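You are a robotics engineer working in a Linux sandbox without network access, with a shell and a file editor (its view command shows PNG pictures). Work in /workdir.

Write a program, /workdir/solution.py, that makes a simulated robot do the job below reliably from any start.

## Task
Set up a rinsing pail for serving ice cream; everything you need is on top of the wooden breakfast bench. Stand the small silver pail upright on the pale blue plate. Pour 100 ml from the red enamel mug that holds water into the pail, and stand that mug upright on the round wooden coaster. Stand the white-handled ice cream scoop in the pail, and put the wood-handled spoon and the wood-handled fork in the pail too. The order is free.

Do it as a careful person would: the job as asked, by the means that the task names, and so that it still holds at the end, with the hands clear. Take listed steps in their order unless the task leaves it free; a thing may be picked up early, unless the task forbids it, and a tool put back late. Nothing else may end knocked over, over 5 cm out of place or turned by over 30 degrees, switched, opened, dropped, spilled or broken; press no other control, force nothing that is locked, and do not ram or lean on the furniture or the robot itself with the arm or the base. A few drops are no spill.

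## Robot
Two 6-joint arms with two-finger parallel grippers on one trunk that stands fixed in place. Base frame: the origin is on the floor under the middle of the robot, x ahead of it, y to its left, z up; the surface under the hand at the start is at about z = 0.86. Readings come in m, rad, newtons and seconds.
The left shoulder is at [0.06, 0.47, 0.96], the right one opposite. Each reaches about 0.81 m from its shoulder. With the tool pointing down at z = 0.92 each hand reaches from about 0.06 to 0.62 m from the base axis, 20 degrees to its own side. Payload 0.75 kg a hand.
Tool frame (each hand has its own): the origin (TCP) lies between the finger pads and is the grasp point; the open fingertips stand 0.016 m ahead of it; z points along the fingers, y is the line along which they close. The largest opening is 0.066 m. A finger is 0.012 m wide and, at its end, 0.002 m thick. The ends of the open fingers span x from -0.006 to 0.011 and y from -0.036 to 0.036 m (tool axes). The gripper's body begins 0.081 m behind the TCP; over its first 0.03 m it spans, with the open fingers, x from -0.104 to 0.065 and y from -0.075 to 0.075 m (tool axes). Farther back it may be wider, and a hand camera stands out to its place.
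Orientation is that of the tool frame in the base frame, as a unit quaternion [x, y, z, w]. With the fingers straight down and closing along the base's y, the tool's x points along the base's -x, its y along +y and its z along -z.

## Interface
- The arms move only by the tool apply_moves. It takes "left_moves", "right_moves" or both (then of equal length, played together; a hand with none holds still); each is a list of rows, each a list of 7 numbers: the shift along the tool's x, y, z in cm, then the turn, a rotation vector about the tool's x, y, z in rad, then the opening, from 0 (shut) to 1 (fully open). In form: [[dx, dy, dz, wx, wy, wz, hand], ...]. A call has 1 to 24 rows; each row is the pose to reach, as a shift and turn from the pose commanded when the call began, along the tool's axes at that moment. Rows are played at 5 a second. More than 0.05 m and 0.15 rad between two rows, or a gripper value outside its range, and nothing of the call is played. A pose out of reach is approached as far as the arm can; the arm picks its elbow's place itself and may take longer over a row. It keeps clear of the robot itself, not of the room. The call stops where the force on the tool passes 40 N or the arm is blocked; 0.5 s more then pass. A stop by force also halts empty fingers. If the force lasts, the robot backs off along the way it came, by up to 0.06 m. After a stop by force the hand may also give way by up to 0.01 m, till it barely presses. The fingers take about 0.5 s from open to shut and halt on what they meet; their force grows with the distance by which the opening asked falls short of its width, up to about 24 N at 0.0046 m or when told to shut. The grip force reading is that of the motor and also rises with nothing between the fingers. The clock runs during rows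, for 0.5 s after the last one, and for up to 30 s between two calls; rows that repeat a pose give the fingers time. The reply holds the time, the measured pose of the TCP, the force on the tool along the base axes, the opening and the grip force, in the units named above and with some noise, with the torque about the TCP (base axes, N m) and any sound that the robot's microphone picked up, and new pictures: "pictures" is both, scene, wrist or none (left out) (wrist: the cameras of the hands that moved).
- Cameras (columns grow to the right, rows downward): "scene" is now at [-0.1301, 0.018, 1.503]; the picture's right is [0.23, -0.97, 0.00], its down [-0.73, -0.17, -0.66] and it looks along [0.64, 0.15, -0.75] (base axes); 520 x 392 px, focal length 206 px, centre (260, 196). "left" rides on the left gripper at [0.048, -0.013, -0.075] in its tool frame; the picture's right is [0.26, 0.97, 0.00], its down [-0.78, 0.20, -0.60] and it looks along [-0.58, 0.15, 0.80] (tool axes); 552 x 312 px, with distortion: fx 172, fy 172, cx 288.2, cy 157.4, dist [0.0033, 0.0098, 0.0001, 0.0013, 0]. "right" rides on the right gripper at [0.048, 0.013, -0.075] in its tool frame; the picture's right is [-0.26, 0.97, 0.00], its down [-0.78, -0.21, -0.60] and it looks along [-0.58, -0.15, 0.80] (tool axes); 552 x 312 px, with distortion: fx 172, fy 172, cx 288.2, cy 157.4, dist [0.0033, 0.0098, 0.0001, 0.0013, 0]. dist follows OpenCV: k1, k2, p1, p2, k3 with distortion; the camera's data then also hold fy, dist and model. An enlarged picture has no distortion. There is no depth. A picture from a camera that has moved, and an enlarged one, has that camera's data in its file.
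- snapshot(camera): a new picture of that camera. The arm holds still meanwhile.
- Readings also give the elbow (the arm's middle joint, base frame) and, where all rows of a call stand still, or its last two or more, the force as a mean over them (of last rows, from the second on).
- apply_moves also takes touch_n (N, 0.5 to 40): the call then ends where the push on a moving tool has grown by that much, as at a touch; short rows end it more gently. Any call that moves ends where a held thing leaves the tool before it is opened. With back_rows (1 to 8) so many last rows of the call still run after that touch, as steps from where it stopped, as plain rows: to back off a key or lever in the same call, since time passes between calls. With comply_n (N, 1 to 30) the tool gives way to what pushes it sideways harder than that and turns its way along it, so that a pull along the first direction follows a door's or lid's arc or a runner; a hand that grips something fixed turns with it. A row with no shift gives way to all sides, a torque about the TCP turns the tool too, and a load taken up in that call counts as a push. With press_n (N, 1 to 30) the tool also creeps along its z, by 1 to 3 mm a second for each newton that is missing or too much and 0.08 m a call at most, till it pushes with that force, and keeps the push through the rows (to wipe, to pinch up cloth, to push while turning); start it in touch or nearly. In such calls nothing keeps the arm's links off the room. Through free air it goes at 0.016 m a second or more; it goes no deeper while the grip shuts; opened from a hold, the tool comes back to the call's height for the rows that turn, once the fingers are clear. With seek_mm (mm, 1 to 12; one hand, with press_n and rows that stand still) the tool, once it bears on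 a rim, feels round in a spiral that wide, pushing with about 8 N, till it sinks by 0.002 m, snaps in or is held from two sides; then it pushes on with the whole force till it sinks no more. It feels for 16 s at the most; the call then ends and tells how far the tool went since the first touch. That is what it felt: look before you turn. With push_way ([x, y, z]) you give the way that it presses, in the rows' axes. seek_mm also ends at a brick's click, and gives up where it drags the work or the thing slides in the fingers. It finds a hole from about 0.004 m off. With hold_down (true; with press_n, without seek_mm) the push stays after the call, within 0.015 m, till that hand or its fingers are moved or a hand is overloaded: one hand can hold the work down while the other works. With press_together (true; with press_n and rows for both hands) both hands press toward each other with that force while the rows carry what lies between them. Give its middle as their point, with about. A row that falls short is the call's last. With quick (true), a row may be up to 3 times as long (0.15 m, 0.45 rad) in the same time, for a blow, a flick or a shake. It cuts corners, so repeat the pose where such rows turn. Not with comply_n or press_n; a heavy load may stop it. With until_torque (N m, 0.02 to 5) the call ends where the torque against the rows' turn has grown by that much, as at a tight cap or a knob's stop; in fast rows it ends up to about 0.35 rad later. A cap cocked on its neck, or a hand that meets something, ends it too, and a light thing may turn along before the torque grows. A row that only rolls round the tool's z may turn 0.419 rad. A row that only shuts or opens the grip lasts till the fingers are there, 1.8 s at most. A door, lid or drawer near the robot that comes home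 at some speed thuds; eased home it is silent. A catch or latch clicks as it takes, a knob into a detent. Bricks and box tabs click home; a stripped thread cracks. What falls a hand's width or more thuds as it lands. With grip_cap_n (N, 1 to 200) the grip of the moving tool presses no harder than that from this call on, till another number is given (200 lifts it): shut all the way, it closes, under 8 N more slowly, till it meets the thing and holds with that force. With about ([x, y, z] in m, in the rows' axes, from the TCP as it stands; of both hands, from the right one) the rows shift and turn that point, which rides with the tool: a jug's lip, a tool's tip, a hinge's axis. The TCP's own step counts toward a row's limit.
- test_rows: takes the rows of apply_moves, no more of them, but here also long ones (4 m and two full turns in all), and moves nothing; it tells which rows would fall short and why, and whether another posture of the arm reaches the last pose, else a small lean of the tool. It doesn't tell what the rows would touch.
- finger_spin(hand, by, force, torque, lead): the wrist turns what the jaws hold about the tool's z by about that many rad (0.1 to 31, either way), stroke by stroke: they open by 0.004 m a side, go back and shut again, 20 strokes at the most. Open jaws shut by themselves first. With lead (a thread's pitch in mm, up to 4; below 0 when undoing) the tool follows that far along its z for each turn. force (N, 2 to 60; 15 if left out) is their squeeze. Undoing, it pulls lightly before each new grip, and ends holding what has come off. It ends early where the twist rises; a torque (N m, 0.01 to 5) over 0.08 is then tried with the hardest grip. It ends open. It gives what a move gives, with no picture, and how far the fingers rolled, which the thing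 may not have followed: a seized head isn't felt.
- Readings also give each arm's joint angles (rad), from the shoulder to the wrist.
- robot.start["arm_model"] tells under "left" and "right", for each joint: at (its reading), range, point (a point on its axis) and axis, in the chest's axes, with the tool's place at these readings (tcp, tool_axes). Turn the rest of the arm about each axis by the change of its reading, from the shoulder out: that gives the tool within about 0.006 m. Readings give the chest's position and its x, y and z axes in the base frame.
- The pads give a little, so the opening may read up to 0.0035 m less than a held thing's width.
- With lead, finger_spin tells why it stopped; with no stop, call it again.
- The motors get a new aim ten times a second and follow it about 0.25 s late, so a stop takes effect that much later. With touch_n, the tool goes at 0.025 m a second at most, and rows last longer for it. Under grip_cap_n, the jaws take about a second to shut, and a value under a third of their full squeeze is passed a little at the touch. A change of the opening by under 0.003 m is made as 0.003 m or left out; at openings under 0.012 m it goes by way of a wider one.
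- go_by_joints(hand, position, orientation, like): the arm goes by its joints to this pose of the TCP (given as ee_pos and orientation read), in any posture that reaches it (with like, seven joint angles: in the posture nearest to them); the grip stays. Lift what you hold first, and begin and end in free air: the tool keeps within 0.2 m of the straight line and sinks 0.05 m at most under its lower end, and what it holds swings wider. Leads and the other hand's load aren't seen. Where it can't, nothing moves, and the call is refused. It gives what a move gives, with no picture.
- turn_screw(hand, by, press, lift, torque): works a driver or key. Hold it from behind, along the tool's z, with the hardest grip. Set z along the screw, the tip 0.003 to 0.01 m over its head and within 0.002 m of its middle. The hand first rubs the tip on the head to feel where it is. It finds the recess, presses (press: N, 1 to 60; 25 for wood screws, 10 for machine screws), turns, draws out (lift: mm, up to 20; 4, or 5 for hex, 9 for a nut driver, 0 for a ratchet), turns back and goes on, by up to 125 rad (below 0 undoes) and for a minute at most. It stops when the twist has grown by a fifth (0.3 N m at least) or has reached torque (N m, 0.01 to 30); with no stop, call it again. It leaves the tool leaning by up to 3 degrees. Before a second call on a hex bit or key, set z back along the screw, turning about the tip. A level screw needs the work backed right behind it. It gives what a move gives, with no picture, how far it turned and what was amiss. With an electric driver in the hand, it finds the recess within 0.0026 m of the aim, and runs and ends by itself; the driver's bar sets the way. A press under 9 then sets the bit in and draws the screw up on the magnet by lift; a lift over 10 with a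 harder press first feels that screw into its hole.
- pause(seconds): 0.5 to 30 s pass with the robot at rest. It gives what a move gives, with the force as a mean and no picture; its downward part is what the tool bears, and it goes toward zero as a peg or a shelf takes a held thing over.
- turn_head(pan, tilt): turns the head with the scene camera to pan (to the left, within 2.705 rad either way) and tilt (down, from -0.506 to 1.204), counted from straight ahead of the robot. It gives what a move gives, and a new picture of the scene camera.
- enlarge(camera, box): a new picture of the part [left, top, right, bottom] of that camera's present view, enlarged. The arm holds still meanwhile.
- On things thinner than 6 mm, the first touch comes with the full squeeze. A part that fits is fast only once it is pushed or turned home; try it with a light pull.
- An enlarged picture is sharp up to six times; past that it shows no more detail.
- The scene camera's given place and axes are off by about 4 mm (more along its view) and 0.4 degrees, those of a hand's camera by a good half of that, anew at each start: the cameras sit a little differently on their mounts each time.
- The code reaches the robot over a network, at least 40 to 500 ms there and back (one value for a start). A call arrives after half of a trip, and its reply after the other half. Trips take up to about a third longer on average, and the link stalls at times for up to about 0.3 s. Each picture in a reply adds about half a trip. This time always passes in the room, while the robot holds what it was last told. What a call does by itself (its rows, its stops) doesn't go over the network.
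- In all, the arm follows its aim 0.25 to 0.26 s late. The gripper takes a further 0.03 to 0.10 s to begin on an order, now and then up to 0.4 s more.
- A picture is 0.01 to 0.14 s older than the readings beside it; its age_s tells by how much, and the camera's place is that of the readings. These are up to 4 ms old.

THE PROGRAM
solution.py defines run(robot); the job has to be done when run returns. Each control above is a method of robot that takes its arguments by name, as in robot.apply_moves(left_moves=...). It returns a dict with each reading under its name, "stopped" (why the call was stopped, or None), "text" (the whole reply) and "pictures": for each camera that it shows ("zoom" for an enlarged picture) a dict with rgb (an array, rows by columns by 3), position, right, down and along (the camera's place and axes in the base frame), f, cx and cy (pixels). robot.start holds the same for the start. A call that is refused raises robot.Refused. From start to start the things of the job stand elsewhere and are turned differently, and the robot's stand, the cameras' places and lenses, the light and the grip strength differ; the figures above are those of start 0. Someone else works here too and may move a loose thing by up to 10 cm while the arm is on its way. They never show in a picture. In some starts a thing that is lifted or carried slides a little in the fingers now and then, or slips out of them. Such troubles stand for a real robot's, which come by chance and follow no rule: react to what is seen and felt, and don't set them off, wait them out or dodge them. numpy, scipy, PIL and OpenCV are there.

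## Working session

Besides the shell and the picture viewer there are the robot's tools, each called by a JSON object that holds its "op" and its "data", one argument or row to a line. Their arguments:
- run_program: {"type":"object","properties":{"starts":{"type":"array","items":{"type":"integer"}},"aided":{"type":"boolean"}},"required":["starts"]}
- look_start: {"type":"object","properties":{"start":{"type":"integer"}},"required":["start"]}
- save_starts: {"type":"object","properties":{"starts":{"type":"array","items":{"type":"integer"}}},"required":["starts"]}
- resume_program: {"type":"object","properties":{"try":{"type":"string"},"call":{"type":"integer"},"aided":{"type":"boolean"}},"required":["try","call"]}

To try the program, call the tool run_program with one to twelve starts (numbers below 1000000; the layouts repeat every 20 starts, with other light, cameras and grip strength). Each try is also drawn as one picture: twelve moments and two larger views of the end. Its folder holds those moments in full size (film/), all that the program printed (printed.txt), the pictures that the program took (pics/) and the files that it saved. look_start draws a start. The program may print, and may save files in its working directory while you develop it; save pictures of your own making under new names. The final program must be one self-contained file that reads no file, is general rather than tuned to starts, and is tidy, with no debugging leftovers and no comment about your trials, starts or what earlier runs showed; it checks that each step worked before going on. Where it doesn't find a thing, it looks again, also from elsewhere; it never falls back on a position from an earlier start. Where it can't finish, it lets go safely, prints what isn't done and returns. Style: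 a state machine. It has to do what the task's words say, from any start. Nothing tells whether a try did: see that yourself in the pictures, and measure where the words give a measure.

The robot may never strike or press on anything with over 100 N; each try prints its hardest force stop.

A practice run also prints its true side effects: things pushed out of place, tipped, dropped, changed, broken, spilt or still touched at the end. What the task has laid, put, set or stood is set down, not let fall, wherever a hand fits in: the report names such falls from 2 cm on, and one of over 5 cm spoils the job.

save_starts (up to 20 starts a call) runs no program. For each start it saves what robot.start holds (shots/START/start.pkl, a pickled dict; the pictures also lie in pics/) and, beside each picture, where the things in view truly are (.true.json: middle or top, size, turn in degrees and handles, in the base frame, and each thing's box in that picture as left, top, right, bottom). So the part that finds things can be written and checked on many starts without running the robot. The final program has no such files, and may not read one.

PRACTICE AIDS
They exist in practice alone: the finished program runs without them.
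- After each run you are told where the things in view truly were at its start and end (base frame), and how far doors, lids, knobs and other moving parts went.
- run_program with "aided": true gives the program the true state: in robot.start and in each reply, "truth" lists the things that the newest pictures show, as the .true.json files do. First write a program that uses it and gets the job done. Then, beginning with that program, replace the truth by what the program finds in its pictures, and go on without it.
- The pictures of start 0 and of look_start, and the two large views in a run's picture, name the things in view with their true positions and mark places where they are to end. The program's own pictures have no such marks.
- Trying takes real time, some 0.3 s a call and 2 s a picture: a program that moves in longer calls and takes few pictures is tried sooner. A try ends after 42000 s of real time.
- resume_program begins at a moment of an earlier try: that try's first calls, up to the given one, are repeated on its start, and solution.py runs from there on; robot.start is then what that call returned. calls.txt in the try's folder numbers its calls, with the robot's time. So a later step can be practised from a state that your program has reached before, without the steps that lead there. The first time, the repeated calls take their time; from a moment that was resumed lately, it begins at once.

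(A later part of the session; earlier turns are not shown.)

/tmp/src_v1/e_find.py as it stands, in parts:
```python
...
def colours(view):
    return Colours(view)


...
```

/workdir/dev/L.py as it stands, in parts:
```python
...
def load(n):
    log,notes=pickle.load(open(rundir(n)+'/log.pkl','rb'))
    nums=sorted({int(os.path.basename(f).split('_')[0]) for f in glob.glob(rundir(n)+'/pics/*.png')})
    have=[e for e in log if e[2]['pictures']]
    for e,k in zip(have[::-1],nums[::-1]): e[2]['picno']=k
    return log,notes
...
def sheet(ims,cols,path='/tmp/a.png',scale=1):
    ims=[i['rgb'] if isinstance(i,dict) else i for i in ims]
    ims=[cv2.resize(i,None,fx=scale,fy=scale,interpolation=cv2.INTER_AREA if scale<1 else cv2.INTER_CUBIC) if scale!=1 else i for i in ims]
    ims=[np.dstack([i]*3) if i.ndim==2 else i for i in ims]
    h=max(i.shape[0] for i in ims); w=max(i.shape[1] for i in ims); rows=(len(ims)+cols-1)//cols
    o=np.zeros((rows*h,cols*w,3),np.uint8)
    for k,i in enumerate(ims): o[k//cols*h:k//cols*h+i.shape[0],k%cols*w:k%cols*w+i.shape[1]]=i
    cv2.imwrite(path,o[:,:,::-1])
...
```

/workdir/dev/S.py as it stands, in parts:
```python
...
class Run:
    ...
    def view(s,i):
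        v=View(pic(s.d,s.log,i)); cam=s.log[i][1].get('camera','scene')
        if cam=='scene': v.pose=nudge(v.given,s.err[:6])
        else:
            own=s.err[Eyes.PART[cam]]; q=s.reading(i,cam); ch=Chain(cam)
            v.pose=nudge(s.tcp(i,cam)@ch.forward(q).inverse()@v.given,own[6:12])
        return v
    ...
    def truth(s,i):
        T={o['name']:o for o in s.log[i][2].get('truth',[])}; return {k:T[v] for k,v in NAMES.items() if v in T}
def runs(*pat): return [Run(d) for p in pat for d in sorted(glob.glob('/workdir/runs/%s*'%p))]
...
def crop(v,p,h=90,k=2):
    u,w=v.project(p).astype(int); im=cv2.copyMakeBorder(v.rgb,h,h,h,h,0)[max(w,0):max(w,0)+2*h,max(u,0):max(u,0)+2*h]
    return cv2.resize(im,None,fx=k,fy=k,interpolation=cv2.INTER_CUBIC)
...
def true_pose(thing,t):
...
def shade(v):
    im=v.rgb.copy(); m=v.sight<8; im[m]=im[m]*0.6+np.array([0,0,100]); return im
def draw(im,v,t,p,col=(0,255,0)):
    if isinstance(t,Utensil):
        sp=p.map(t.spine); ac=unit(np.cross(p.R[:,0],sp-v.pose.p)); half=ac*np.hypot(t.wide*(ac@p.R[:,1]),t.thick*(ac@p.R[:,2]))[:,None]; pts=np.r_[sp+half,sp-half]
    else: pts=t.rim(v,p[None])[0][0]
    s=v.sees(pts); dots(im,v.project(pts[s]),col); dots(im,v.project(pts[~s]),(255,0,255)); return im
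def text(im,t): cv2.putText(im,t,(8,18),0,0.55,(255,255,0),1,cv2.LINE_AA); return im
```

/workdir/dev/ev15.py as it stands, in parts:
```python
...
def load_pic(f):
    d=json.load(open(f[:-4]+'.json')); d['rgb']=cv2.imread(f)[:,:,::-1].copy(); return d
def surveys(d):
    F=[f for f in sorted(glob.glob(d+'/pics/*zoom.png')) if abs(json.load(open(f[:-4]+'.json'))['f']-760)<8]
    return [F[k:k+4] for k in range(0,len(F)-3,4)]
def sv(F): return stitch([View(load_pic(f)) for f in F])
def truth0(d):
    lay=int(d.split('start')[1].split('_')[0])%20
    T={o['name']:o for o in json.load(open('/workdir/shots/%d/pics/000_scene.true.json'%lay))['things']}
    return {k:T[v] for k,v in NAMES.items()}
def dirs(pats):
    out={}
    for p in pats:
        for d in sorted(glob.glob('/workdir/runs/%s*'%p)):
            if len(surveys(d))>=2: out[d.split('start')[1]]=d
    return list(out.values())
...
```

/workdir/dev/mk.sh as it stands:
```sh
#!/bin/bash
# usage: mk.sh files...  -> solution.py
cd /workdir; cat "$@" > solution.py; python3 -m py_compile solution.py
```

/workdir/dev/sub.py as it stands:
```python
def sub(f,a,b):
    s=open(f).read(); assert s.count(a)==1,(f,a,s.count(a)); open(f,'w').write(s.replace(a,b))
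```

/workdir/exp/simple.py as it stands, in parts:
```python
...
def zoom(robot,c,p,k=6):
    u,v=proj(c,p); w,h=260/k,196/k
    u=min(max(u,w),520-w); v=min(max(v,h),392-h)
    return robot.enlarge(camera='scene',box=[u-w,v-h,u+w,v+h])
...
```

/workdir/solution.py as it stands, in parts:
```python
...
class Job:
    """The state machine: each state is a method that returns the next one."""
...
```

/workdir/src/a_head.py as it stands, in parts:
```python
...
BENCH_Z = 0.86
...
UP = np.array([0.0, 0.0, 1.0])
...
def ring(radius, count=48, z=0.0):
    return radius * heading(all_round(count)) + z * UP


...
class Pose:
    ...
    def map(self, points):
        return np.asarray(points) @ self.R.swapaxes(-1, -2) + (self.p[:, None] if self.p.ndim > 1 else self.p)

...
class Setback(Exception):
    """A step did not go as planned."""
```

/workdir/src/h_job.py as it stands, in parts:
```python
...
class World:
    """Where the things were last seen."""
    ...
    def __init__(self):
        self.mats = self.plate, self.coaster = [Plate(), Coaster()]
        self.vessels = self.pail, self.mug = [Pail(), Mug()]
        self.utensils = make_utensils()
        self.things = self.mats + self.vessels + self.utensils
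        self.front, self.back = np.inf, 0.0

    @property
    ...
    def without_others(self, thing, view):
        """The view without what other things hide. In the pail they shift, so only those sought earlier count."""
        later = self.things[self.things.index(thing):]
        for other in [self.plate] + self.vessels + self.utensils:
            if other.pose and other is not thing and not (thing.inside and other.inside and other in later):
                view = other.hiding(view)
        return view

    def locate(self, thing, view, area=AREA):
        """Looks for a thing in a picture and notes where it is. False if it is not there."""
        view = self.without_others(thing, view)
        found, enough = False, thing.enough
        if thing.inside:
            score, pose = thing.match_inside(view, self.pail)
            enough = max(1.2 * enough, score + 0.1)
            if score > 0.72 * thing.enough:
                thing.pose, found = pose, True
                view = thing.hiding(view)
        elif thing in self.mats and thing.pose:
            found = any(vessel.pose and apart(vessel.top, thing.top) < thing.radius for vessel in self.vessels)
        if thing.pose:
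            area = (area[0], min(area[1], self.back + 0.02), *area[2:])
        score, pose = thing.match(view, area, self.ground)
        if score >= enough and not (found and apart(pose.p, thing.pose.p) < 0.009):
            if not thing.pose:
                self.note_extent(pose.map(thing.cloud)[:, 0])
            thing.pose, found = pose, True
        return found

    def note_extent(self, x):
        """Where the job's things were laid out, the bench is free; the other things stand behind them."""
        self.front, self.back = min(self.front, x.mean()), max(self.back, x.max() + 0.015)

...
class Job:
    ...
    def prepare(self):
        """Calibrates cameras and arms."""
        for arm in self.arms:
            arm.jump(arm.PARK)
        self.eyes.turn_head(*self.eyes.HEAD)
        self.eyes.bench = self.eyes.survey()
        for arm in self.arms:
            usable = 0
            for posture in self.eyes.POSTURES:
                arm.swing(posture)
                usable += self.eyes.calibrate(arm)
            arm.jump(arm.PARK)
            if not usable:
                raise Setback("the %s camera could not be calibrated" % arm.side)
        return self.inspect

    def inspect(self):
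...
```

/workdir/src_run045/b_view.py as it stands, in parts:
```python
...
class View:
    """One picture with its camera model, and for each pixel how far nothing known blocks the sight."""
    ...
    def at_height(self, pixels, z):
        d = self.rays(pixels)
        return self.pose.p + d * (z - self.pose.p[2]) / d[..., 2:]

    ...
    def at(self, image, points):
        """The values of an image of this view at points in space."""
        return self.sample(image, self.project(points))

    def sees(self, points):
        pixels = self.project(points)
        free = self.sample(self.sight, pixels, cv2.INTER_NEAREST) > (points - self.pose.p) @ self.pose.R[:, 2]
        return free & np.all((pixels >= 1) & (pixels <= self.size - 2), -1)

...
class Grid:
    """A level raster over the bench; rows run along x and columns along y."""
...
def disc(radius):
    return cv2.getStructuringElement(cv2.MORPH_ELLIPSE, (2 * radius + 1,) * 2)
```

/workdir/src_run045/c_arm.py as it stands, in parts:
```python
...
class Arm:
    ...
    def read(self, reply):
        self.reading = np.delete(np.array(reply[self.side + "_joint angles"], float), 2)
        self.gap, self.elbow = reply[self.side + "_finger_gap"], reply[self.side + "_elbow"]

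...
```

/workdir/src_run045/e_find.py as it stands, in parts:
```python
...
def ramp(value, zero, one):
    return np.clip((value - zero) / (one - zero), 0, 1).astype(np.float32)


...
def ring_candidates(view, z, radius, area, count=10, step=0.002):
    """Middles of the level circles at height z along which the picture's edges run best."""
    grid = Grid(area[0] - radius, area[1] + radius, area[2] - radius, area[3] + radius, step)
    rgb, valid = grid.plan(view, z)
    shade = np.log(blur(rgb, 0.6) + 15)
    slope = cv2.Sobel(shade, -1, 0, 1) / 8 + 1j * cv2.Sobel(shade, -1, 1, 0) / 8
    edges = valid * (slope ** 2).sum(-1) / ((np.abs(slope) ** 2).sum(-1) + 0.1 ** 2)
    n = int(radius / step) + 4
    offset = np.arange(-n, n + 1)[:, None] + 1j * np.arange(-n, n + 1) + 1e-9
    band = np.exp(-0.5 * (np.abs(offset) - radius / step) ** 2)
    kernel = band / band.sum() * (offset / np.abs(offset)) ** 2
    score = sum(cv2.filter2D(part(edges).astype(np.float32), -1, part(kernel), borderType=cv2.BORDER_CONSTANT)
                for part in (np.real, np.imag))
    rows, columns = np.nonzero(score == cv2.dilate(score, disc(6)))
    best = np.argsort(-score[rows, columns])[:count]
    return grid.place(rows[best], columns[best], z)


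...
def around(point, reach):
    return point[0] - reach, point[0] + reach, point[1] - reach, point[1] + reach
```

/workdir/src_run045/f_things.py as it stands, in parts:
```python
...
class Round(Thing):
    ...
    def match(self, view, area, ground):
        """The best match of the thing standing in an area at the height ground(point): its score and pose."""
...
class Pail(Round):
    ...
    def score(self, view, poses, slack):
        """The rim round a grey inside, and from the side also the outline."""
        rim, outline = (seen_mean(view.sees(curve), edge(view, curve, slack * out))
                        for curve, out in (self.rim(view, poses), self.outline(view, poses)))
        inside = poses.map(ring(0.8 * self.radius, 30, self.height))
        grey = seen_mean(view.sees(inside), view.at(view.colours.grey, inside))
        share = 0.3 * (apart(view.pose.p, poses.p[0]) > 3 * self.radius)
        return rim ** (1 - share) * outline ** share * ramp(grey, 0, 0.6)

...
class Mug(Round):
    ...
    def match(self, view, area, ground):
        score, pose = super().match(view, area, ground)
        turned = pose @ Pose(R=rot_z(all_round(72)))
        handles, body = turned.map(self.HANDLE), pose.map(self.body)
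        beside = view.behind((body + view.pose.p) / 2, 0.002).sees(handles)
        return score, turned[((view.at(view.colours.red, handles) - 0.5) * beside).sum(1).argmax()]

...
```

View /tmp/a.png

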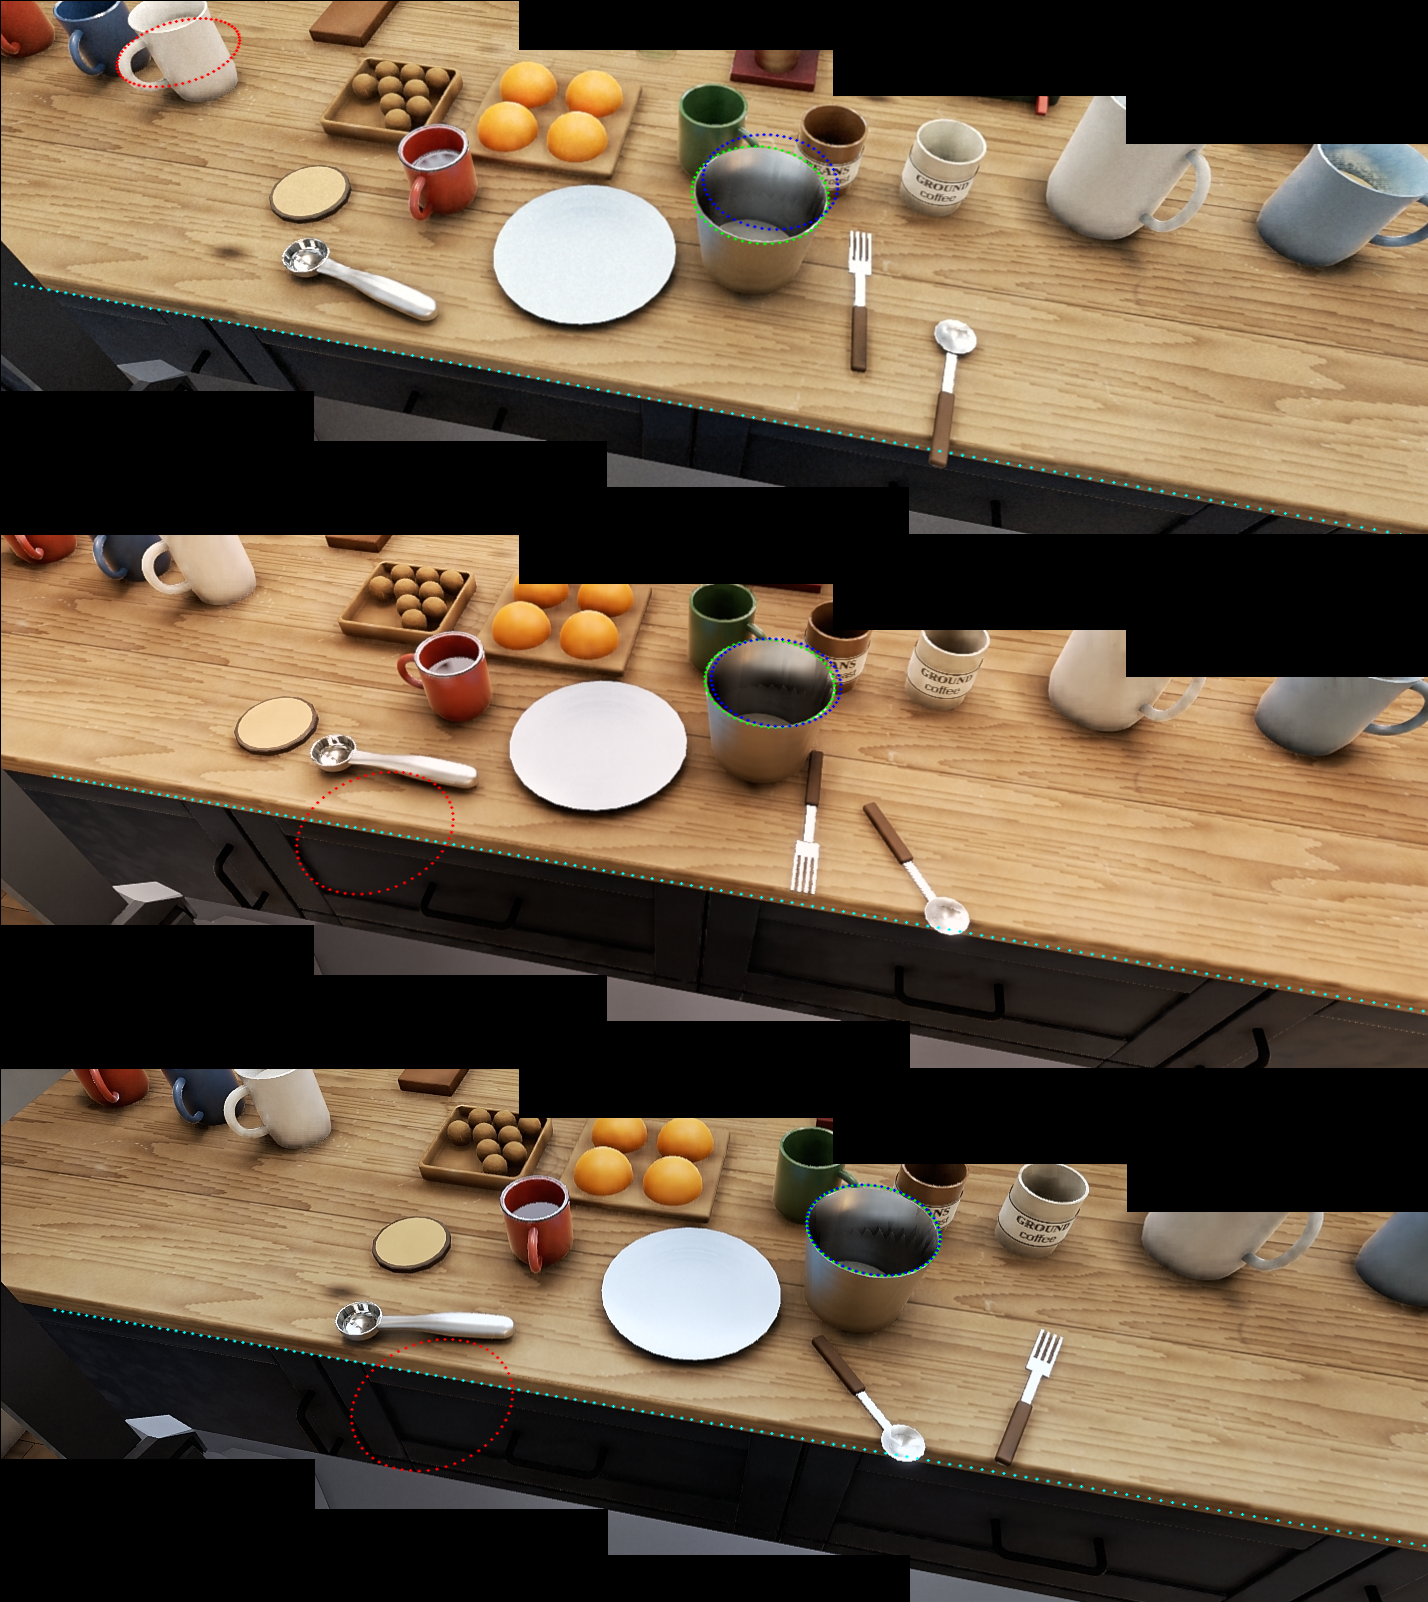

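```bash
cd /workdir && export OMP_NUM_THREADS=1 OPENBLAS_NUM_THREADS=1 && python3 dev/ev12.py 044 037 031 030_start1100 > /tmp/before12.txt 2>&1; python3 - <<'E'
exec(open('dev/sub.py').read())
sub('src/f_things.py',"""        inside = poses.map(ring(0.8 * self.radius, 30, self.height))
""","""        inside = poses.map(np.concatenate([ring(part * self.radius, 30, self.height) for part in (0.5, 0.8)]))
""")
sub('src/f_things.py',"ramp(grey, 0, 0.6)","ramp(grey, 0, 0.5)")
sub('src/e_find.py',"""    rows, columns = np.nonzero(score == cv2.dilate(score, disc(6)))
""","""    score[:int(radius / step)] = -1
    rows, columns = np.nonzero(score == cv2.dilate(score, disc(6)))
""")
sub('src/h_job.py',"""        self.front, self.back = np.inf, 0.0
""","""        self.edge, self.front, self.back = self.AREA[0], np.inf, 0.0
""")
sub('src/h_job.py',"""        if thing.pose:
            area = (area[0], min(area[1], self.back + 0.02), *area[2:])
        score, pose = thing.match(view, area, self.ground)
""","""        far = min(area[1], self.back + 0.02) if thing.pose else area[1]
        score, pose = thing.match(view, (max(area[0], self.edge), far, *area[2:]), self.ground)
""")
sub('src/h_job.py',"""    def note_extent(self, x):
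""","""    def note_edge(self, view):
        \"\"\"Notes the x at which the bench's wood begins.\"\"\"
        points = Grid(self.AREA[0], 0.4, -0.3, 0.4, 0.004).points(BENCH_Z)
        wood = (view.at(view.colours.wood, points) * view.sees(points)).mean(1)
        self.edge = points[np.argmax(wood > 0.4), 0, 0] - 0.01

    def note_extent(self, x):
""")
sub('src/h_job.py',"""                raise Setback("the %s camera could not be calibrated" % arm.side)
""","""                raise Setback("the %s camera could not be calibrated" % arm.side)
        self.world.note_edge(self.eyes.bench)
""")
sub('src/h_job.py','"""Calibrates cameras and arms."""','"""Calibrates cameras and arms, and finds the bench."""')
E
python3 dev/ev12.py 044 037 031 030_start1100 > /tmp/after12.txt 2>&1; diff <(tr '|' '\n' < /tmp/before12.txt) <(tr '|' '\n' < /tmp/after12.txt) | grep '^[<>]' | head -60; cat dev/ev10.py | head -30; grep -n "front" src/g_plan.py
```

```text
<  spo>pai 0.33/0.19 old 0.30(0) best 0.41(88)
>  spo>pai 0.33/0.19 old 0.39(0) best 0.41(87)
<  spo>pai 0.29/0.15 old 0.14(1) best 0.44(101)
>  spo>pai 0.29/0.15 old 0.11(1) best 0.44(101)
<  spo>pai 0.38/0.19 old 0.47(0) best 0.53(66)
>  spo>pai 0.38/0.19 old 0.50(0) best 0.47(87)
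<  spo>pai 0.58/0.31 old 0.67(1) best 0.65(2)
>  spo>pai 0.58/0.31 old 0.69(1) best 0.69(1)
<  spo>pai 0.65/0.38 old 0.75(0) best 0.75(0)
>  spo>pai 0.65/0.38 old 0.75(1) best 0.76(1)
<  spo>pai 0.69/0.35 old 0.81(1) best 0.81(1)
>  spo>pai 0.69/0.35 old 0.79(1) best 0.79(0)
<  spo>pai 0.58/0.42 old 0.81(0) best 0.81(0)
>  spo>pai 0.58/0.42 old 0.74(0) best 0.75(0)
<  spo>pai 0.50/0.33 old 0.67(1) best 0.67(1)
>  spo>pai 0.50/0.33 old 0.68(0) best 0.68(0)
<  spo>pai 0.46/0.27 old 0.59(0) best 0.53(73) 
>  spo>pai 0.46/0.27 old 0.52(0) best 0.53(73) 
exec(open('/workdir/dev/S.py').read())
def world_from(r,d):
    w=World(); first_=[s for s in r.states('choose')][0][2]
    for t in w.things:
        if t.name in first_['poses']: w.note_extent(Pose(*first_['poses'][t.name]).map(t.cloud)[:,0])
        if t.name in d['poses']: t.pose=Pose(*d['poses'][t.name])
    return w
def hidden(w,thing,view):
    for other in [w.plate]+w.vessels+w.utensils:
        if other.pose and other is not thing: view=other.hiding(view)
    return view
180:        x, y, yaw = combinations(np.linspace(world.front, world.back - 0.05, 7), np.arange(-0.32, 0.5, 0.04),
187:        within = np.all((points[..., 0] > world.front - 0.02) & (points[..., 0] < world.back - 0.025), 1)
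```

```bash
cd /workdir && export OMP_NUM_THREADS=1 OPENBLAS_NUM_THREADS=1 && cat > /tmp/z.py <<'E'
__name__='x'; exec(open('/workdir/dev/ev15.py').read())
d='/workdir/runs/045_start2048'
v=sv(surveys(d)[0]); w=World(); w.note_edge(v); print('edge',w.edge)
print([(t.name,w.locate(t,v)) for t in w.things]); print(w.pail.pose.p); truep=w.pail.pose; w.pail.pose=None
F=[f for f in sorted(glob.glob(d+'/pics/*zoom.png')) if abs(json.load(open(f[:-4]+'.json'))['f']-300)<8]
ims=[]
for f in F:
    u=View(load_pic(f)); spot=u.at_height(u.size/2,BENCH_Z); a=around(spot,.2); h=w.without_others(w.pail,u)
    s,p=w.pail.match(h,(max(a[0],w.edge),)+a[1:],w.ground); print(os.path.basename(f),spot.round(2),round(s,2),p.p.round(3))
    ims.append(text(draw(shade(h),h,w.pail,p),'%.2f'%s))
sheet(ims[:9],3)
E
python3 /tmp/z.py
```

```text
edge 0.262
[('plate', True), ('coaster', True), ('pail', True), ('mug', True), ('scoop', True), ('fork', True), ('spoon', True)]
[0.4774 0.0263 0.86  ]
070_zoom.png [0.36 0.53 0.86] 0.29 [0.376 0.467 0.86 ]
096_zoom.png [0.21 0.54 0.86] 0.33 [0.307 0.719 0.86 ]
103_zoom.png [0.36 0.53 0.86] 0.27 [0.376 0.469 0.86 ]
130_zoom.png [0.18 0.54 0.86] 0.35 [0.288 0.724 0.86 ]
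137_zoom.png [0.36 0.53 0.86] 0.26 [0.376 0.467 0.86 ]
170_zoom.png [0.18 0.54 0.86] 0.32 [0.288 0.722 0.86 ]
177_zoom.png [0.36 0.53 0.86] 0.27 [0.376 0.469 0.86 ]
202_zoom.png [0.21 0.54 0.86] 0.33 [0.307 0.721 0.86 ]
209_zoom.png [0.36 0.53 0.86] 0.24 [0.376 0.466 0.86 ]
241_zoom.png [0.18 0.54 0.86] 0.34 [0.289 0.724 0.86 ]
248_zoom.png [0.36 0.53 0.86] 0.25 [0.376 0.469 0.86 ]
280_zoom.png [0.21 0.54 0.86] 0.34 [0.307 0.719 0.86 ]
286_zoom.png [0.36 0.53 0.86] 0.26 [0.375 0.465 0.86 ]
```

View /tmp/a.png

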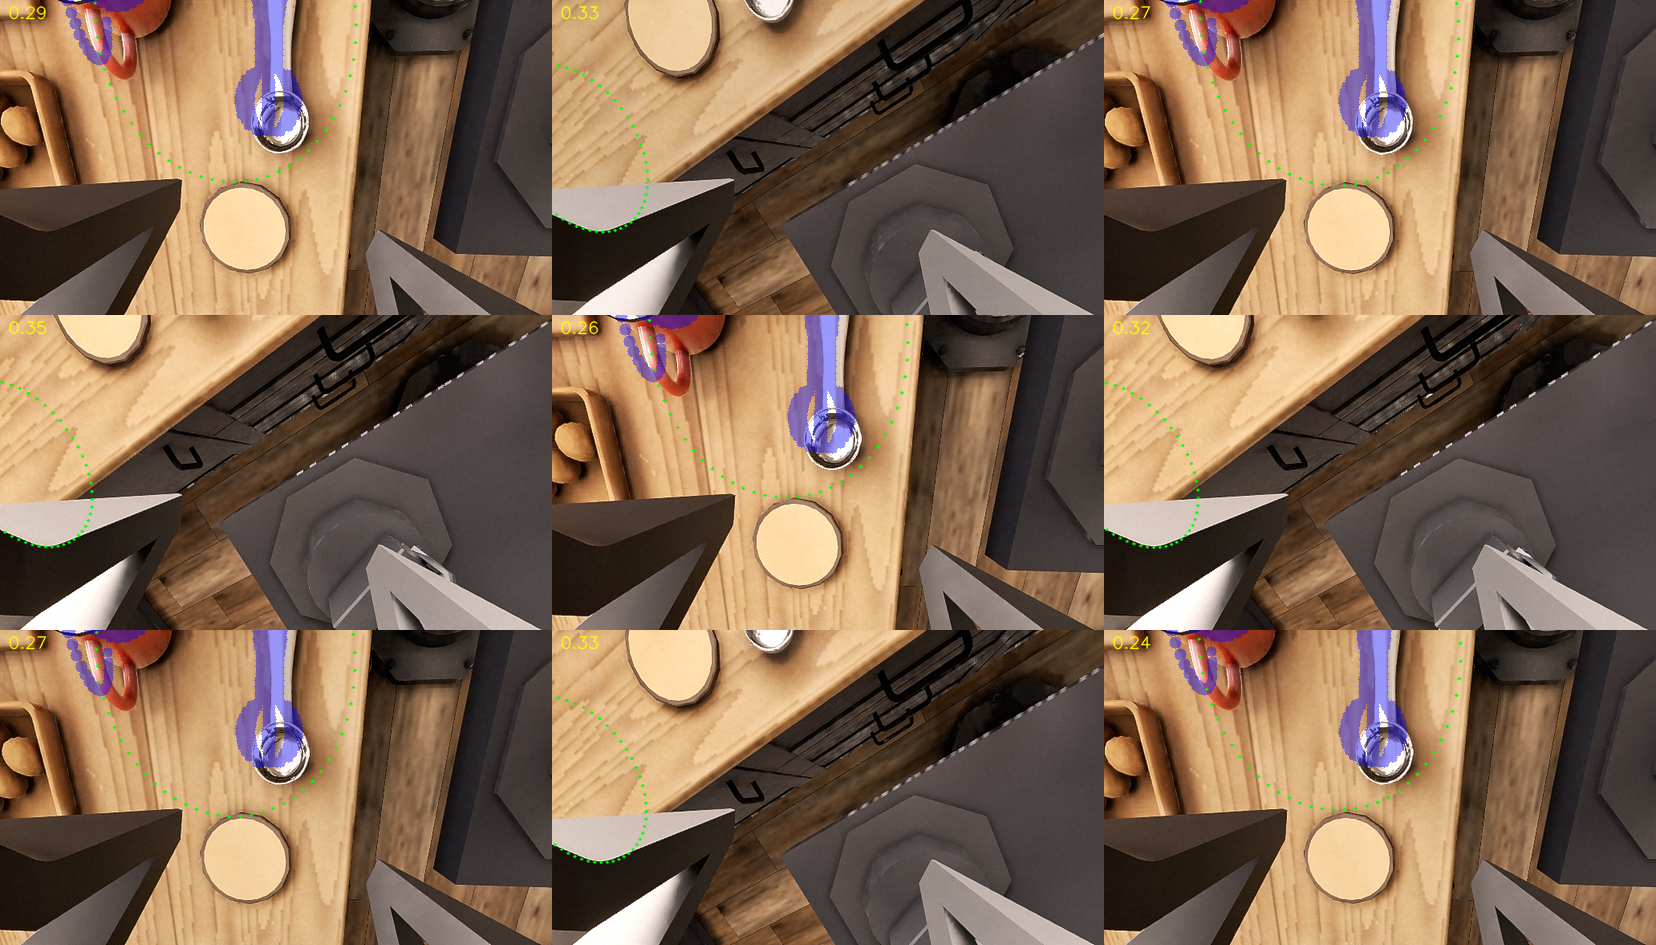

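```bash
cd /workdir && export OMP_NUM_THREADS=1 OPENBLAS_NUM_THREADS=1 && cat > dev/ev17.py <<'E'
# margins of all things in first surveys: usage ev17.py PART RUNS
__name__='x'; exec(open('/workdir/dev/ev15.py').read())
for d in dirs(sys.argv[2:])[int(sys.argv[1])::2]:
    v=sv(surveys(d)[0]); T=truth0(d); w=World(); w.note_edge(v); row=[]; err=[]
    for t in w.things:
        s,p=t.match(w.without_others(t,v),(w.edge,)+w.AREA[1:],w.ground)
        t.pose=true_pose(t,T[t.name]); m=t.middle; t.pose=p; err.append((t.middle-m)[:2]); row.append(s/t.enough)
    err=np.array(err); err=np.linalg.norm(err-np.median(err,0),axis=1)
    print(os.path.basename(d),' '.join('%.2f'%(s if e<.02 else -s) for s,e in zip(row,err)),flush=True)
E
(python3 dev/ev17.py 0 02[4-9] 03 04 > /tmp/o1 &  python3 dev/ev17.py 1 02[4-9] 03 04 > /tmp/o2; wait); python3 - <<'E'
import numpy as np
L=[l.split() for f in ('/tmp/o1','/tmp/o2') for l in open(f)]
A=np.array([l[1:] for l in L],float); print(len(A))
for k,n in enumerate('plate coaster pail mug scoop fork spoon'.split()):
    o=np.argsort(A[:,k])[:5]; print(n,'med %.2f'%np.median(A[:,k]),[(L[i][0][9:],A[i,k].item()) for i in o])
E
```

```text
71
plate med 1.61 [('1104', 1.27), ('2011', 1.44), ('2032', 1.44), ('2000', 1.49), ('1118', 1.5)]
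coaster med 1.79 [('2026', 1.18), ('2032', 1.38), ('2039', 1.39), ('1118', 1.41), ('2011', 1.42)]
pail med 1.55 [('2048', 1.39), ('2038', 1.45), ('2017', 1.46), ('1104', 1.47), ('1118', 1.47)]
mug med 1.76 [('2024', 1.42), ('1104', 1.48), ('1124', 1.53), ('2004', 1.54), ('2032', 1.62)]
scoop med 1.63 [('2024', 1.25), ('2047', 1.3), ('67', 1.37), ('1124', 1.38), ('2013', 1.38)]
fork med 1.94 [('2030', 1.75), ('2016', 1.76), ('2017', 1.77), ('2025', 1.79), ('1107', 1.8)]
spoon med 1.73 [('2011', 1.45), ('2031', 1.49), ('2014', 1.51), ('1118', 1.54), ('2026', 1.56)]
```

```bash
cd /workdir && cat exp/short.py exp/dropmug.py exp/aid.py exp/common.py exp/final_run.py; for s in 045_start2048 044_start2026 029_start1104 039_start2024 039_start2028; do sed -n 1,3p runs/$s/calls.txt; cat runs/$s/pics/000_scene.json | head -c 400; echo; done
```

```text
_run=Pour.run; _n=[0]
def _short(self,brim,last):
    _n[0]+=1
    _run(self,brim,last-0.07*(_n[0]==1))
Pour.run=_short
_pour=Job.pour; _n=[0]
def pour(self):
    _n[0]+=1
    if _n[0]==1:
        arm=self.errand.arm; arm.line(arm.pose.shifted(.02*UP),speed=.07); arm.grip(.02); arm.grip(0,3)
    return _pour(self)
Job.pour=pour
def main(robot):
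    job=Job(robot)
    def hook(name):
        f=getattr(job,name)
        def g(*a,**k):
            e=job.errand
            robot.note('state',name,dict(errors=job.eyes.errors.copy(),poses={t.name:(t.pose.p,t.pose.R) for t in job.world.things if t.pose},thing=e and e.thing.name,arm=e and e.arm and e.arm.side,hold=e and e.hold and (e.hold.p,e.hold.R),kind=type(e).__name__,cost=e and e.cost,filling=job.filling,missing=[t.name for t in job.missing]))
            out=f(*a,**k)
            if name in('gauge','has_moved'): robot.note('result',name,out)
            return out
        g.__name__=name
        setattr(job,name,g)
    for n,f in list(vars(Job).items()):
        if callable(f) and n not in('run','__init__','open_steps','pour_is_due'): hook(n)
    try: job.run()
    finally: robot.note('errors',job.eyes.errors.copy())
import pickle, time, traceback
class Rec:
    def __init__(s, robot):
        s.r=robot; s.start=robot.start; s.Refused=robot.Refused; s.log=[('start',{},s.strip(robot.start))]; s.notes=[]
    def strip(s,r):
        d={k:v for k,v in r.items() if k!='pictures'}
        d['pictures']={c:{a:b for a,b in p.items() if a!='rgb'} for c,p in r.get('pictures',{}).items()}
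        return d
    def __getattr__(s,n):
        f=getattr(s.r,n)
        def g(**k):
            try: r=f(**k)
            except s.Refused as e:
                s.log.append((n,k,{'refused':str(e),'pictures':{}})); raise
            s.log.append((n,k,s.strip(r))); return r
        return g
    def note(s,*a): s.notes.append((len(s.log)-1,)+a)
def run(robot):
    np.set_printoptions(precision=4,suppress=True,linewidth=200)
    rec=Rec(robot)
    try: main(rec)
    except Exception: print(traceback.format_exc())
    finally: pickle.dump((rec.log,rec.notes),open('log.pkl','wb'))


def run(robot):
    Job(robot).run()
1 3.2 s go_by_joints
2 5.5 s go_by_joints
3 6.7 s turn_head
{"position": [-0.1392, 0.0324, 1.4976], "right": [0.4301, -0.9028, 0.0], "down": [-0.7183, -0.3422, -0.6057], "along": [0.5468, 0.2605, -0.7957], "f": 221.8, "cx": 260.0, "cy": 196.0, "age_s": 0.108}
1 3.0 s go_by_joints
2 5.2 s go_by_joints
3 6.4 s turn_head
{"position": [-0.1426, 0.0184, 1.4881], "right": [0.2741, -0.9617, 0.0], "down": [-0.8354, -0.2381, -0.4953], "along": [0.4764, 0.1358, -0.8687], "f": 257.7, "cx": 260.0, "cy": 196.0, "age_s": 0.049}
1 2.8 s go_by_joints
2 5.2 s go_by_joints
3 6.6 s turn_head
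{"position": [-0.1338, 0.0325, 1.5046], "right": [0.4064, -0.9137, 0.0], "down": [-0.6738, -0.2997, -0.6754], "along": [0.6171, 0.2745, -0.7374], "f": 196.9, "cx": 260.0, "cy": 196.0, "age_s": 0.029}
1 2.7 s go_by_joints
2 5.0 s go_by_joints
3 6.2 s turn_head
{"position": [-0.1376, 0.0203, 1.4939], "right": [0.2803, -0.9599, 0.0], "down": [-0.7913, -0.2311, -0.5661], "along": [0.5434, 0.1587, -0.8244], "f": 270.4, "cx": 260.0, "cy": 196.0, "age_s": 0.047}
1 3.0 s go_by_joints
2 5.2 s go_by_joints
3 6.4 s turn_head
{"position": [-0.1304, 0.0298, 1.508], "right": [0.3628, -0.9319, 0.0], "down": [-0.66, -0.257, -0.706], "along": [0.6579, 0.2561, -0.7082], "f": 253.0, "cx": 260.0, "cy": 196.0, "age_s": 0.028}
```

```bash
cd /workdir && cat > exp/blind.py <<'E'
_locate=World.locate; _init=Job.__init__; _blind=[]
def _i(self,robot):
    _init(self,robot); f=robot.start['pictures']['scene']['f']
    _blind[:]={257.7:['coaster'],196.9:['plate','mug'],270.4:['scoop','spoon'],253.0:['pail']}.get(round(f,1),[]); print('blind',_blind)
def _l(self,thing,view,area=World.AREA):
    if thing.name in _blind and view.f>700 and not thing.pose: return False
    had=thing.pose; ok=_locate(self,thing,view,area)
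    if view.f<400 and not had: print('search',thing.name,ok,ok and thing.middle)
    return ok
Job.__init__=_i; World.locate=_l
E
dev/mk.sh src/*.py exp/blind.py exp/common.py exp/aid.py
```

```text
(no output)
```

{"op": "run_program", "data": {
  "starts": [2048,2028,2026,1104,2024],
  "aided": true
}}

```text
start 2048: the program ran to its end; ended at 523 s after 280 calls; force stops 0; side effects: none; picture: runs/046_start2048/film.png
truly, at the start (base frame, m): ice pail middle [0.48, 0.02, 0.91], turned 90.0 degrees; dessert plate middle [0.44, 0.2, 0.866], turned 90.0 degrees; enamel camping mug middle [0.48, 0.398, 0.897], turned 90.0 degrees; birch coaster middle [0.396, 0.575, 0.864], turned 107.0 degrees; ice cream scoop middle [0.36, 0.41, 0.873], turned 90.0 degrees; wood-handled spoon middle [0.343, -0.149, 0.864], turned 122.0 degrees; wood-handled fork middle [0.386, -0.045, 0.864], turned 90.0 degrees; enamel water jug middle [0.623, -0.38, 0.945], turned -150.0 degrees; batter jug middle [0.633, -0.618, 0.92], turned -110.0 degrees
truly, at the end (base frame, m): ice pail middle [0.44, 0.197, 0.923], turned 123.0 degrees; dessert plate middle [0.44, 0.2, 0.866], turned 90.0 degrees; enamel camping mug middle [0.392, 0.59, 0.906], turned 89.0 degrees; birch coaster middle [0.396, 0.575, 0.864], turned 107.0 degrees; ice cream scoop middle [0.47, 0.217, 0.951], turned -106.0 degrees; wood-handled spoon middle [0.426, 0.174, 0.938], turned 44.0 degrees; wood-handled fork middle [0.442, 0.171, 0.95], turned 104.0 degrees
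truly, parts that move: breakfast bench third top drawer slides from 0 (shut) to 710 (open) mm: 0 at the start, 0 to 0 on the way, 0 at the end; coffee mill crank turns from 0 (shut) to 360 (open) degrees: 0 at the start, 0 to 0 on the way, 0 at the end
blind []
The rinsing pail is set up, with about 98 ml of water.

start 2028: the program ran to its end; ended at 651 s after 360 calls; force stops 0; side effects: none; picture: runs/046_start2028/film.png
truly, at the start (base frame, m): ice pail middle [0.48, 0.02, 0.91], turned 90.0 degrees; dessert plate middle [0.44, 0.2, 0.866], turned 90.0 degrees; enamel camping mug middle [0.48, 0.398, 0.897], turned 90.0 degrees; birch coaster middle [0.396, 0.575, 0.864], turned 107.0 degrees; ice cream scoop middle [0.36, 0.41, 0.873], turned 90.0 degrees; wood-handled spoon middle [0.343, -0.149, 0.864], turned 122.0 degrees; wood-handled fork middle [0.386, -0.045, 0.864], turned 90.0 degrees; halved orange middle [0.608, 0.255, 0.892], turned 170.0 degrees; enamel water jug middle [0.623, -0.38, 0.945], turned -150.0 degrees; halved orange middle [0.608, 0.345, 0.892], turned -150.0 degrees; batter jug middle [0.633, -0.618, 0.92], turned -110.0 degrees; walnut middle [0.588, 0.482, 0.881], turned 130.0 degrees
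truly, at the end (base frame, m): ice pail middle [0.444, 0.203, 0.923], turned 129.0 degrees; dessert plate middle [0.44, 0.2, 0.866], turned 90.0 degrees; enamel camping mug middle [0.376, 0.575, 0.906], turned -179.0 degrees; birch coaster middle [0.396, 0.575, 0.864], turned 107.0 degrees; ice cream scoop middle [0.473, 0.227, 0.952], turned -96.0 degrees; wood-handled spoon middle [0.438, 0.18, 0.938], turned 57.0 degrees; wood-handled fork middle [0.457, 0.186, 0.943], turned 30.0 degrees
truly, parts that move: breakfast bench third top drawer slides from 0 (shut) to 710 (open) mm: 0 at the start, 0 to 0 on the way, 0 at the end; coffee mill crank turns from 0 (shut) to 360 (open) degrees: 0 at the start, 0 to 0 on the way, 0 at the end
blind ['pail']
search pail False False
search pail True [0.3998 0.2009 0.923 ]
Setback in approach: the pail has been moved
The rinsing pail is set up, with about 94 ml of water.

start 2026: the program ran to its end; ended at 484 s after 266 calls; force stops 0; side effects: none; picture: runs/046_start2026/film.png
truly, at the start (base frame, m): ice pail middle [0.38, -0.03, 0.91], turned 90.0 degrees; dessert plate middle [0.34, 0.15, 0.866], turned 90.0 degrees; enamel camping mug middle [0.38, 0.348, 0.897], turned 90.0 degrees; birch coaster middle [0.366, 0.56, 0.864], turned 135.0 degrees; ice cream scoop middle [0.226, 0.415, 0.873], turned 77.0 degrees; wood-handled spoon middle [0.244, -0.21, 0.864], turned -71.0 degrees; wood-handled fork middle [0.286, -0.095, 0.864], turned 90.0 degrees; enamel water jug middle [0.523, -0.43, 0.945], turned -150.0 degrees; halved orange middle [0.508, 0.295, 0.892], turned -150.0 degrees; halved orange middle [0.508, 0.205, 0.892], turned 170.0 degrees; walnut middle [0.488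, 0.432, 0.881], turned 130.0 degrees; walnut middle [0.518, 0.416, 0.881], turned -20.0 degrees; batter jug middle [0.533, -0.668, 0.92], turned -110.0 degrees; walnut middle [0.516, 0.451, 0.881], turned 80.0 degrees; small cutting board middle [0.55, 0.25, 0.867], turned 90.0 degrees; walnut middle [0.549, 0.433, 0.881], turned -170.0 degrees
truly, at the end (base frame, m): ice pail middle [0.332, 0.146, 0.923], turned 66.0 degrees; dessert plate middle [0.34, 0.15, 0.866], turned 90.0 degrees; enamel camping mug middle [0.368, 0.576, 0.906], turned 70.0 degrees; birch coaster middle [0.366, 0.56, 0.864], turned 135.0 degrees; ice cream scoop middle [0.345, 0.163, 0.948], turned -99.0 degrees; wood-handled spoon middle [0.307, 0.146, 0.938], turned 154.0 degrees; wood-handled fork middle [0.332, 0.121, 0.944], turned 22.0 degrees
truly, parts that move: coffee brewer switch turns from 0 (shut) to 50 (open) degrees: -0 at the start, -0 to -0 on the way, -0 at the end; breakfast bench third top drawer slides from 0 (shut) to 710 (open) mm: 0 at the start, 0 to 0 on the way, 0 at the end; coffee mill crank turns from 0 (shut) to 360 (open) degrees: 0 at the start, 0 to 0 on the way, 0 at the end
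blind ['coaster']
search coaster True [0.3648 0.5564 0.8645]
The rinsing pail is set up, with about 100 ml of water.

start 1104: the program ran to its end; ended at 686 s after 344 calls; force stops 0; side effects: none; picture: runs/046_start1104/film.png
truly, at the start (base frame, m): ice pail middle [0.38, 0.02, 0.91], turned 90.0 degrees; dessert plate middle [0.34, 0.2, 0.866], turned 90.0 degrees; enamel camping mug middle [0.368, 0.408, 0.897], turned -64.0 degrees; birch coaster middle [0.361, 0.622, 0.864], turned 75.0 degrees; ice cream scoop middle [0.255, 0.466, 0.873], turned -86.0 degrees; wood-handled spoon middle [0.218, 0.002, 0.864], turned 2.0 degrees; wood-handled fork middle [0.271, -0.147, 0.864], turned -82.0 degrees; enamel water jug middle [0.523, -0.38, 0.945], turned -150.0 degrees; batter jug middle [0.533, -0.618, 0.92], turned -110.0 degrees; halved orange middle [0.508, 0.345, 0.892], turned -150.0 degrees; walnut middle [0.488, 0.482, 0.881], turned 130.0 degrees; walnut middle [0.518, 0.466, 0.881], turned -20.0 degrees; halved orange middle [0.508, 0.255, 0.892], turned 170.0 degrees; walnut middle [0.516, 0.501, 0.881], turned 80.0 degrees; walnut middle [0.549, 0.483, 0.881], turned -170.0 degrees; nut dish middle [0.535, 0.51, 0.872], turned 90.0 degrees
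truly, at the end (base frame, m): ice pail middle [0.34, 0.198, 0.923], turned 79.0 degrees; dessert plate middle [0.34, 0.2, 0.866], turned 90.0 degrees; enamel camping mug middle [0.363, 0.606, 0.906], turned -74.0 degrees; birch coaster middle [0.361, 0.622, 0.864], turned 75.0 degrees; ice cream scoop middle [0.406, 0.276, 0.937], turned -119.0 degrees; wood-handled spoon middle [0.33, 0.188, 0.937], turned 178.0 degrees; wood-handled fork middle [0.341, 0.176, 0.944], turned 5.0 degrees
truly, parts that move: breakfast bench third top drawer slides from 0 (shut) to 710 (open) mm: 0 at the start, 0 to 0 on the way, 0 at the end; waffle iron lid turns from 0 (shut) to 100 (open) degrees: -0 at the start, -0 to -0 on the way, -0 at the end; coffee brewer switch turns from 0 (shut) to 50 (open) degrees: -0 at the start, -0 to -0 on the way, -0 at the end; waffle iron switch turns from 0 (shut) to 50 (open) degrees: -0 at the start, -0 to -0 on the way, -0 at the end; coffee mill crank turns from 0 (shut) to 360 (open) degrees: 0 at the start, 0 to 0 on the way, 0 at the end
blind ['plate', 'mug']
search plate False False
search mug True [0.3649 0.4229 0.8975]
search plate True [0.3421 0.1996 0.8665]
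Setback in approach: the spoon has been moved
The rinsing pail is set up, with about 102 ml of water.

start 2024: the program ran to its end; ended at 831 s after 471 calls; force stops 1, the hardest at 42 N; side effects: none; picture: runs/046_start2024/film.png
truly, at the start (base frame, m): ice pail middle [0.38, 0.02, 0.91], turned 90.0 degrees; dessert plate middle [0.34, 0.2, 0.866], turned 90.0 degrees; enamel camping mug middle [0.368, 0.408, 0.897], turned -64.0 degrees; birch coaster middle [0.361, 0.622, 0.864], turned 75.0 degrees; ice cream scoop middle [0.255, 0.466, 0.873], turned -86.0 degrees; wood-handled spoon middle [0.218, 0.002, 0.864], turned 2.0 degrees; wood-handled fork middle [0.271, -0.147, 0.864], turned -82.0 degrees; enamel water jug middle [0.523, -0.38, 0.945], turned -150.0 degrees; walnut middle [0.488, 0.482, 0.881], turned 130.0 degrees; batter jug middle [0.533, -0.618, 0.92], turned -110.0 degrees; halved orange middle [0.508, 0.345, 0.892], turned -150.0 degrees; walnut middle [0.518, 0.466, 0.881], turned -20.0 degrees; walnut middle [0.516, 0.501, 0.881], turned 80.0 degrees; halved orange middle [0.508, 0.255, 0.892], turned 170.0 degrees; walnut middle [0.549, 0.483, 0.881], turned -170.0 degrees; nut dish middle [0.535, 0.51, 0.872], turned 90.0 degrees
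truly, at the end (base frame, m): ice pail middle [0.331, 0.193, 0.923], turned 118.0 degrees; dessert plate middle [0.34, 0.2, 0.866], turned 90.0 degrees; enamel camping mug middle [0.363, 0.606, 0.906], turned -75.0 degrees; birch coaster middle [0.361, 0.622, 0.864], turned 75.0 degrees; ice cream scoop middle [0.348, 0.215, 0.949], turned -93.0 degrees; wood-handled spoon middle [0.218, 0.002, 0.864], turned 2.0 degrees; wood-handled fork middle [0.324, 0.16, 0.947], turned -163.0 degrees
truly, parts that move: coffee brewer switch turns from 0 (shut) to 50 (open) degrees: -0 at the start, -0 to -0 on the way, -0 at the end; breakfast bench third top drawer slides from 0 (shut) to 710 (open) mm: 0 at the start, 0 to 0 on the way, 0 at the end; waffle iron lid turns from 0 (shut) to 100 (open) degrees: -0 at the start, -0 to -0 on the way, -0 at the end; waffle iron switch turns from 0 (shut) to 50 (open) degrees: -0 at the start, -0 to -0 on the way, -0 at the end
blind ['scoop', 'spoon']
search scoop True [0.2568 0.468  0.8725]
search spoon False False
search spoon False False
search spoon False False
search spoon False False
search spoon False False
search spoon False False
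search spoon False False
search spoon False False
search spoon False False
search spoon False False
search spoon False False
search spoon False False
Setback in carry: the scoop has met something in the pail
search spoon False False
Setback in approach: stopped in row 6 (left hand): the force on the tool passed its limit at 42 N (the readings are from after the stop); the commanded pose is now the measured one
search spoon False False
search spoon False False
Not done: the spoon is not in the pail; the spoon cannot be seen.
```

```bash
cd /workdir && export OMP_NUM_THREADS=1 OPENBLAS_NUM_THREADS=1 && cat > /tmp/z.py <<'E'
exec(open('/workdir/dev/S.py').read())
r=runs('046_start1104')[0]; ims=[]
for st in r.states():
    if st[1] in('inspect','search','approach','take','carry','insert','let_go','recover','finish'): print(st[0],st[1],st[2]['thing'],st[2]['arm'],st[2]['missing'])
last=None
for i in range(len(r.log)):
    T=r.truth(i)
    if 'scoop' in T and i>150:
        c=(T['scoop']['centre'],T['scoop'].get('tilt'),T['scoop'].get('yaw'))
        if c!=last: print(i,r.state_at(i)[1],c); last=c
for k,I in list(enumerate(r.surveys()))[3:]:
    v=r.sv(k); ims.append(text(crop(v,np.array(r.T['plate']['centre'])+.07*UP,150,1.6),str(I[-1])))
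sheet(ims[-8:],4)
E
python3 /tmp/z.py
```

```text
43 inspect None None ['plate', 'coaster', 'pail', 'mug', 'scoop', 'fork', 'spoon']
51 search None None ['plate', 'mug']
65 approach pail left []
75 take pail left []
78 carry pail left []
92 let_go pail left []
98 inspect pail left []
103 approach mug left []
113 take mug left []
125 carry mug left []
140 let_go mug left []
146 inspect mug left []
156 approach scoop left []
167 take scoop left []
171 carry scoop left []
173 insert scoop left []
174 let_go scoop left []
180 inspect scoop left []
188 search None None ['scoop']
223 approach fork right ['scoop']
241 take fork right ['scoop']
245 carry fork right ['scoop']
249 insert fork right ['scoop']
250 let_go fork right ['scoop']
257 inspect fork right ['scoop']
265 search None None ['scoop']
272 approach spoon right []
278 recover spoon right []
278 let_go spoon right []
283 inspect spoon right []
291 search None None ['scoop']
297 approach spoon right []
314 take spoon right []
318 carry spoon right []
322 insert spoon right []
323 let_go spoon right []
329 inspect spoon right []
337 search None None ['scoop']
344 finish None None []
151 travel ([0.255, 0.466, 0.873], 0, -86.0)
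169 take ([0.256, 0.466, 0.873], 0, -87.0)
170 take ([0.259, 0.467, 0.887], 11, -86.0)
171 take ([0.259, 0.47, 0.904], 25, -86.0)
172 travel ([0.402, 0.274, 1.071], 80, -120.0)
173 has_moved ([0.402, 0.274, 1.071], 80, -119.0)
174 insert ([0.407, 0.282, 1.0], 9, -118.0)
175 let_go ([0.406, 0.278, 0.939], 47, -119.0)
176 let_go ([0.405, 0.276, 0.937], 50, -119.0)
324 let_go ([0.406, 0.276, 0.937], 50, -119.0)
```

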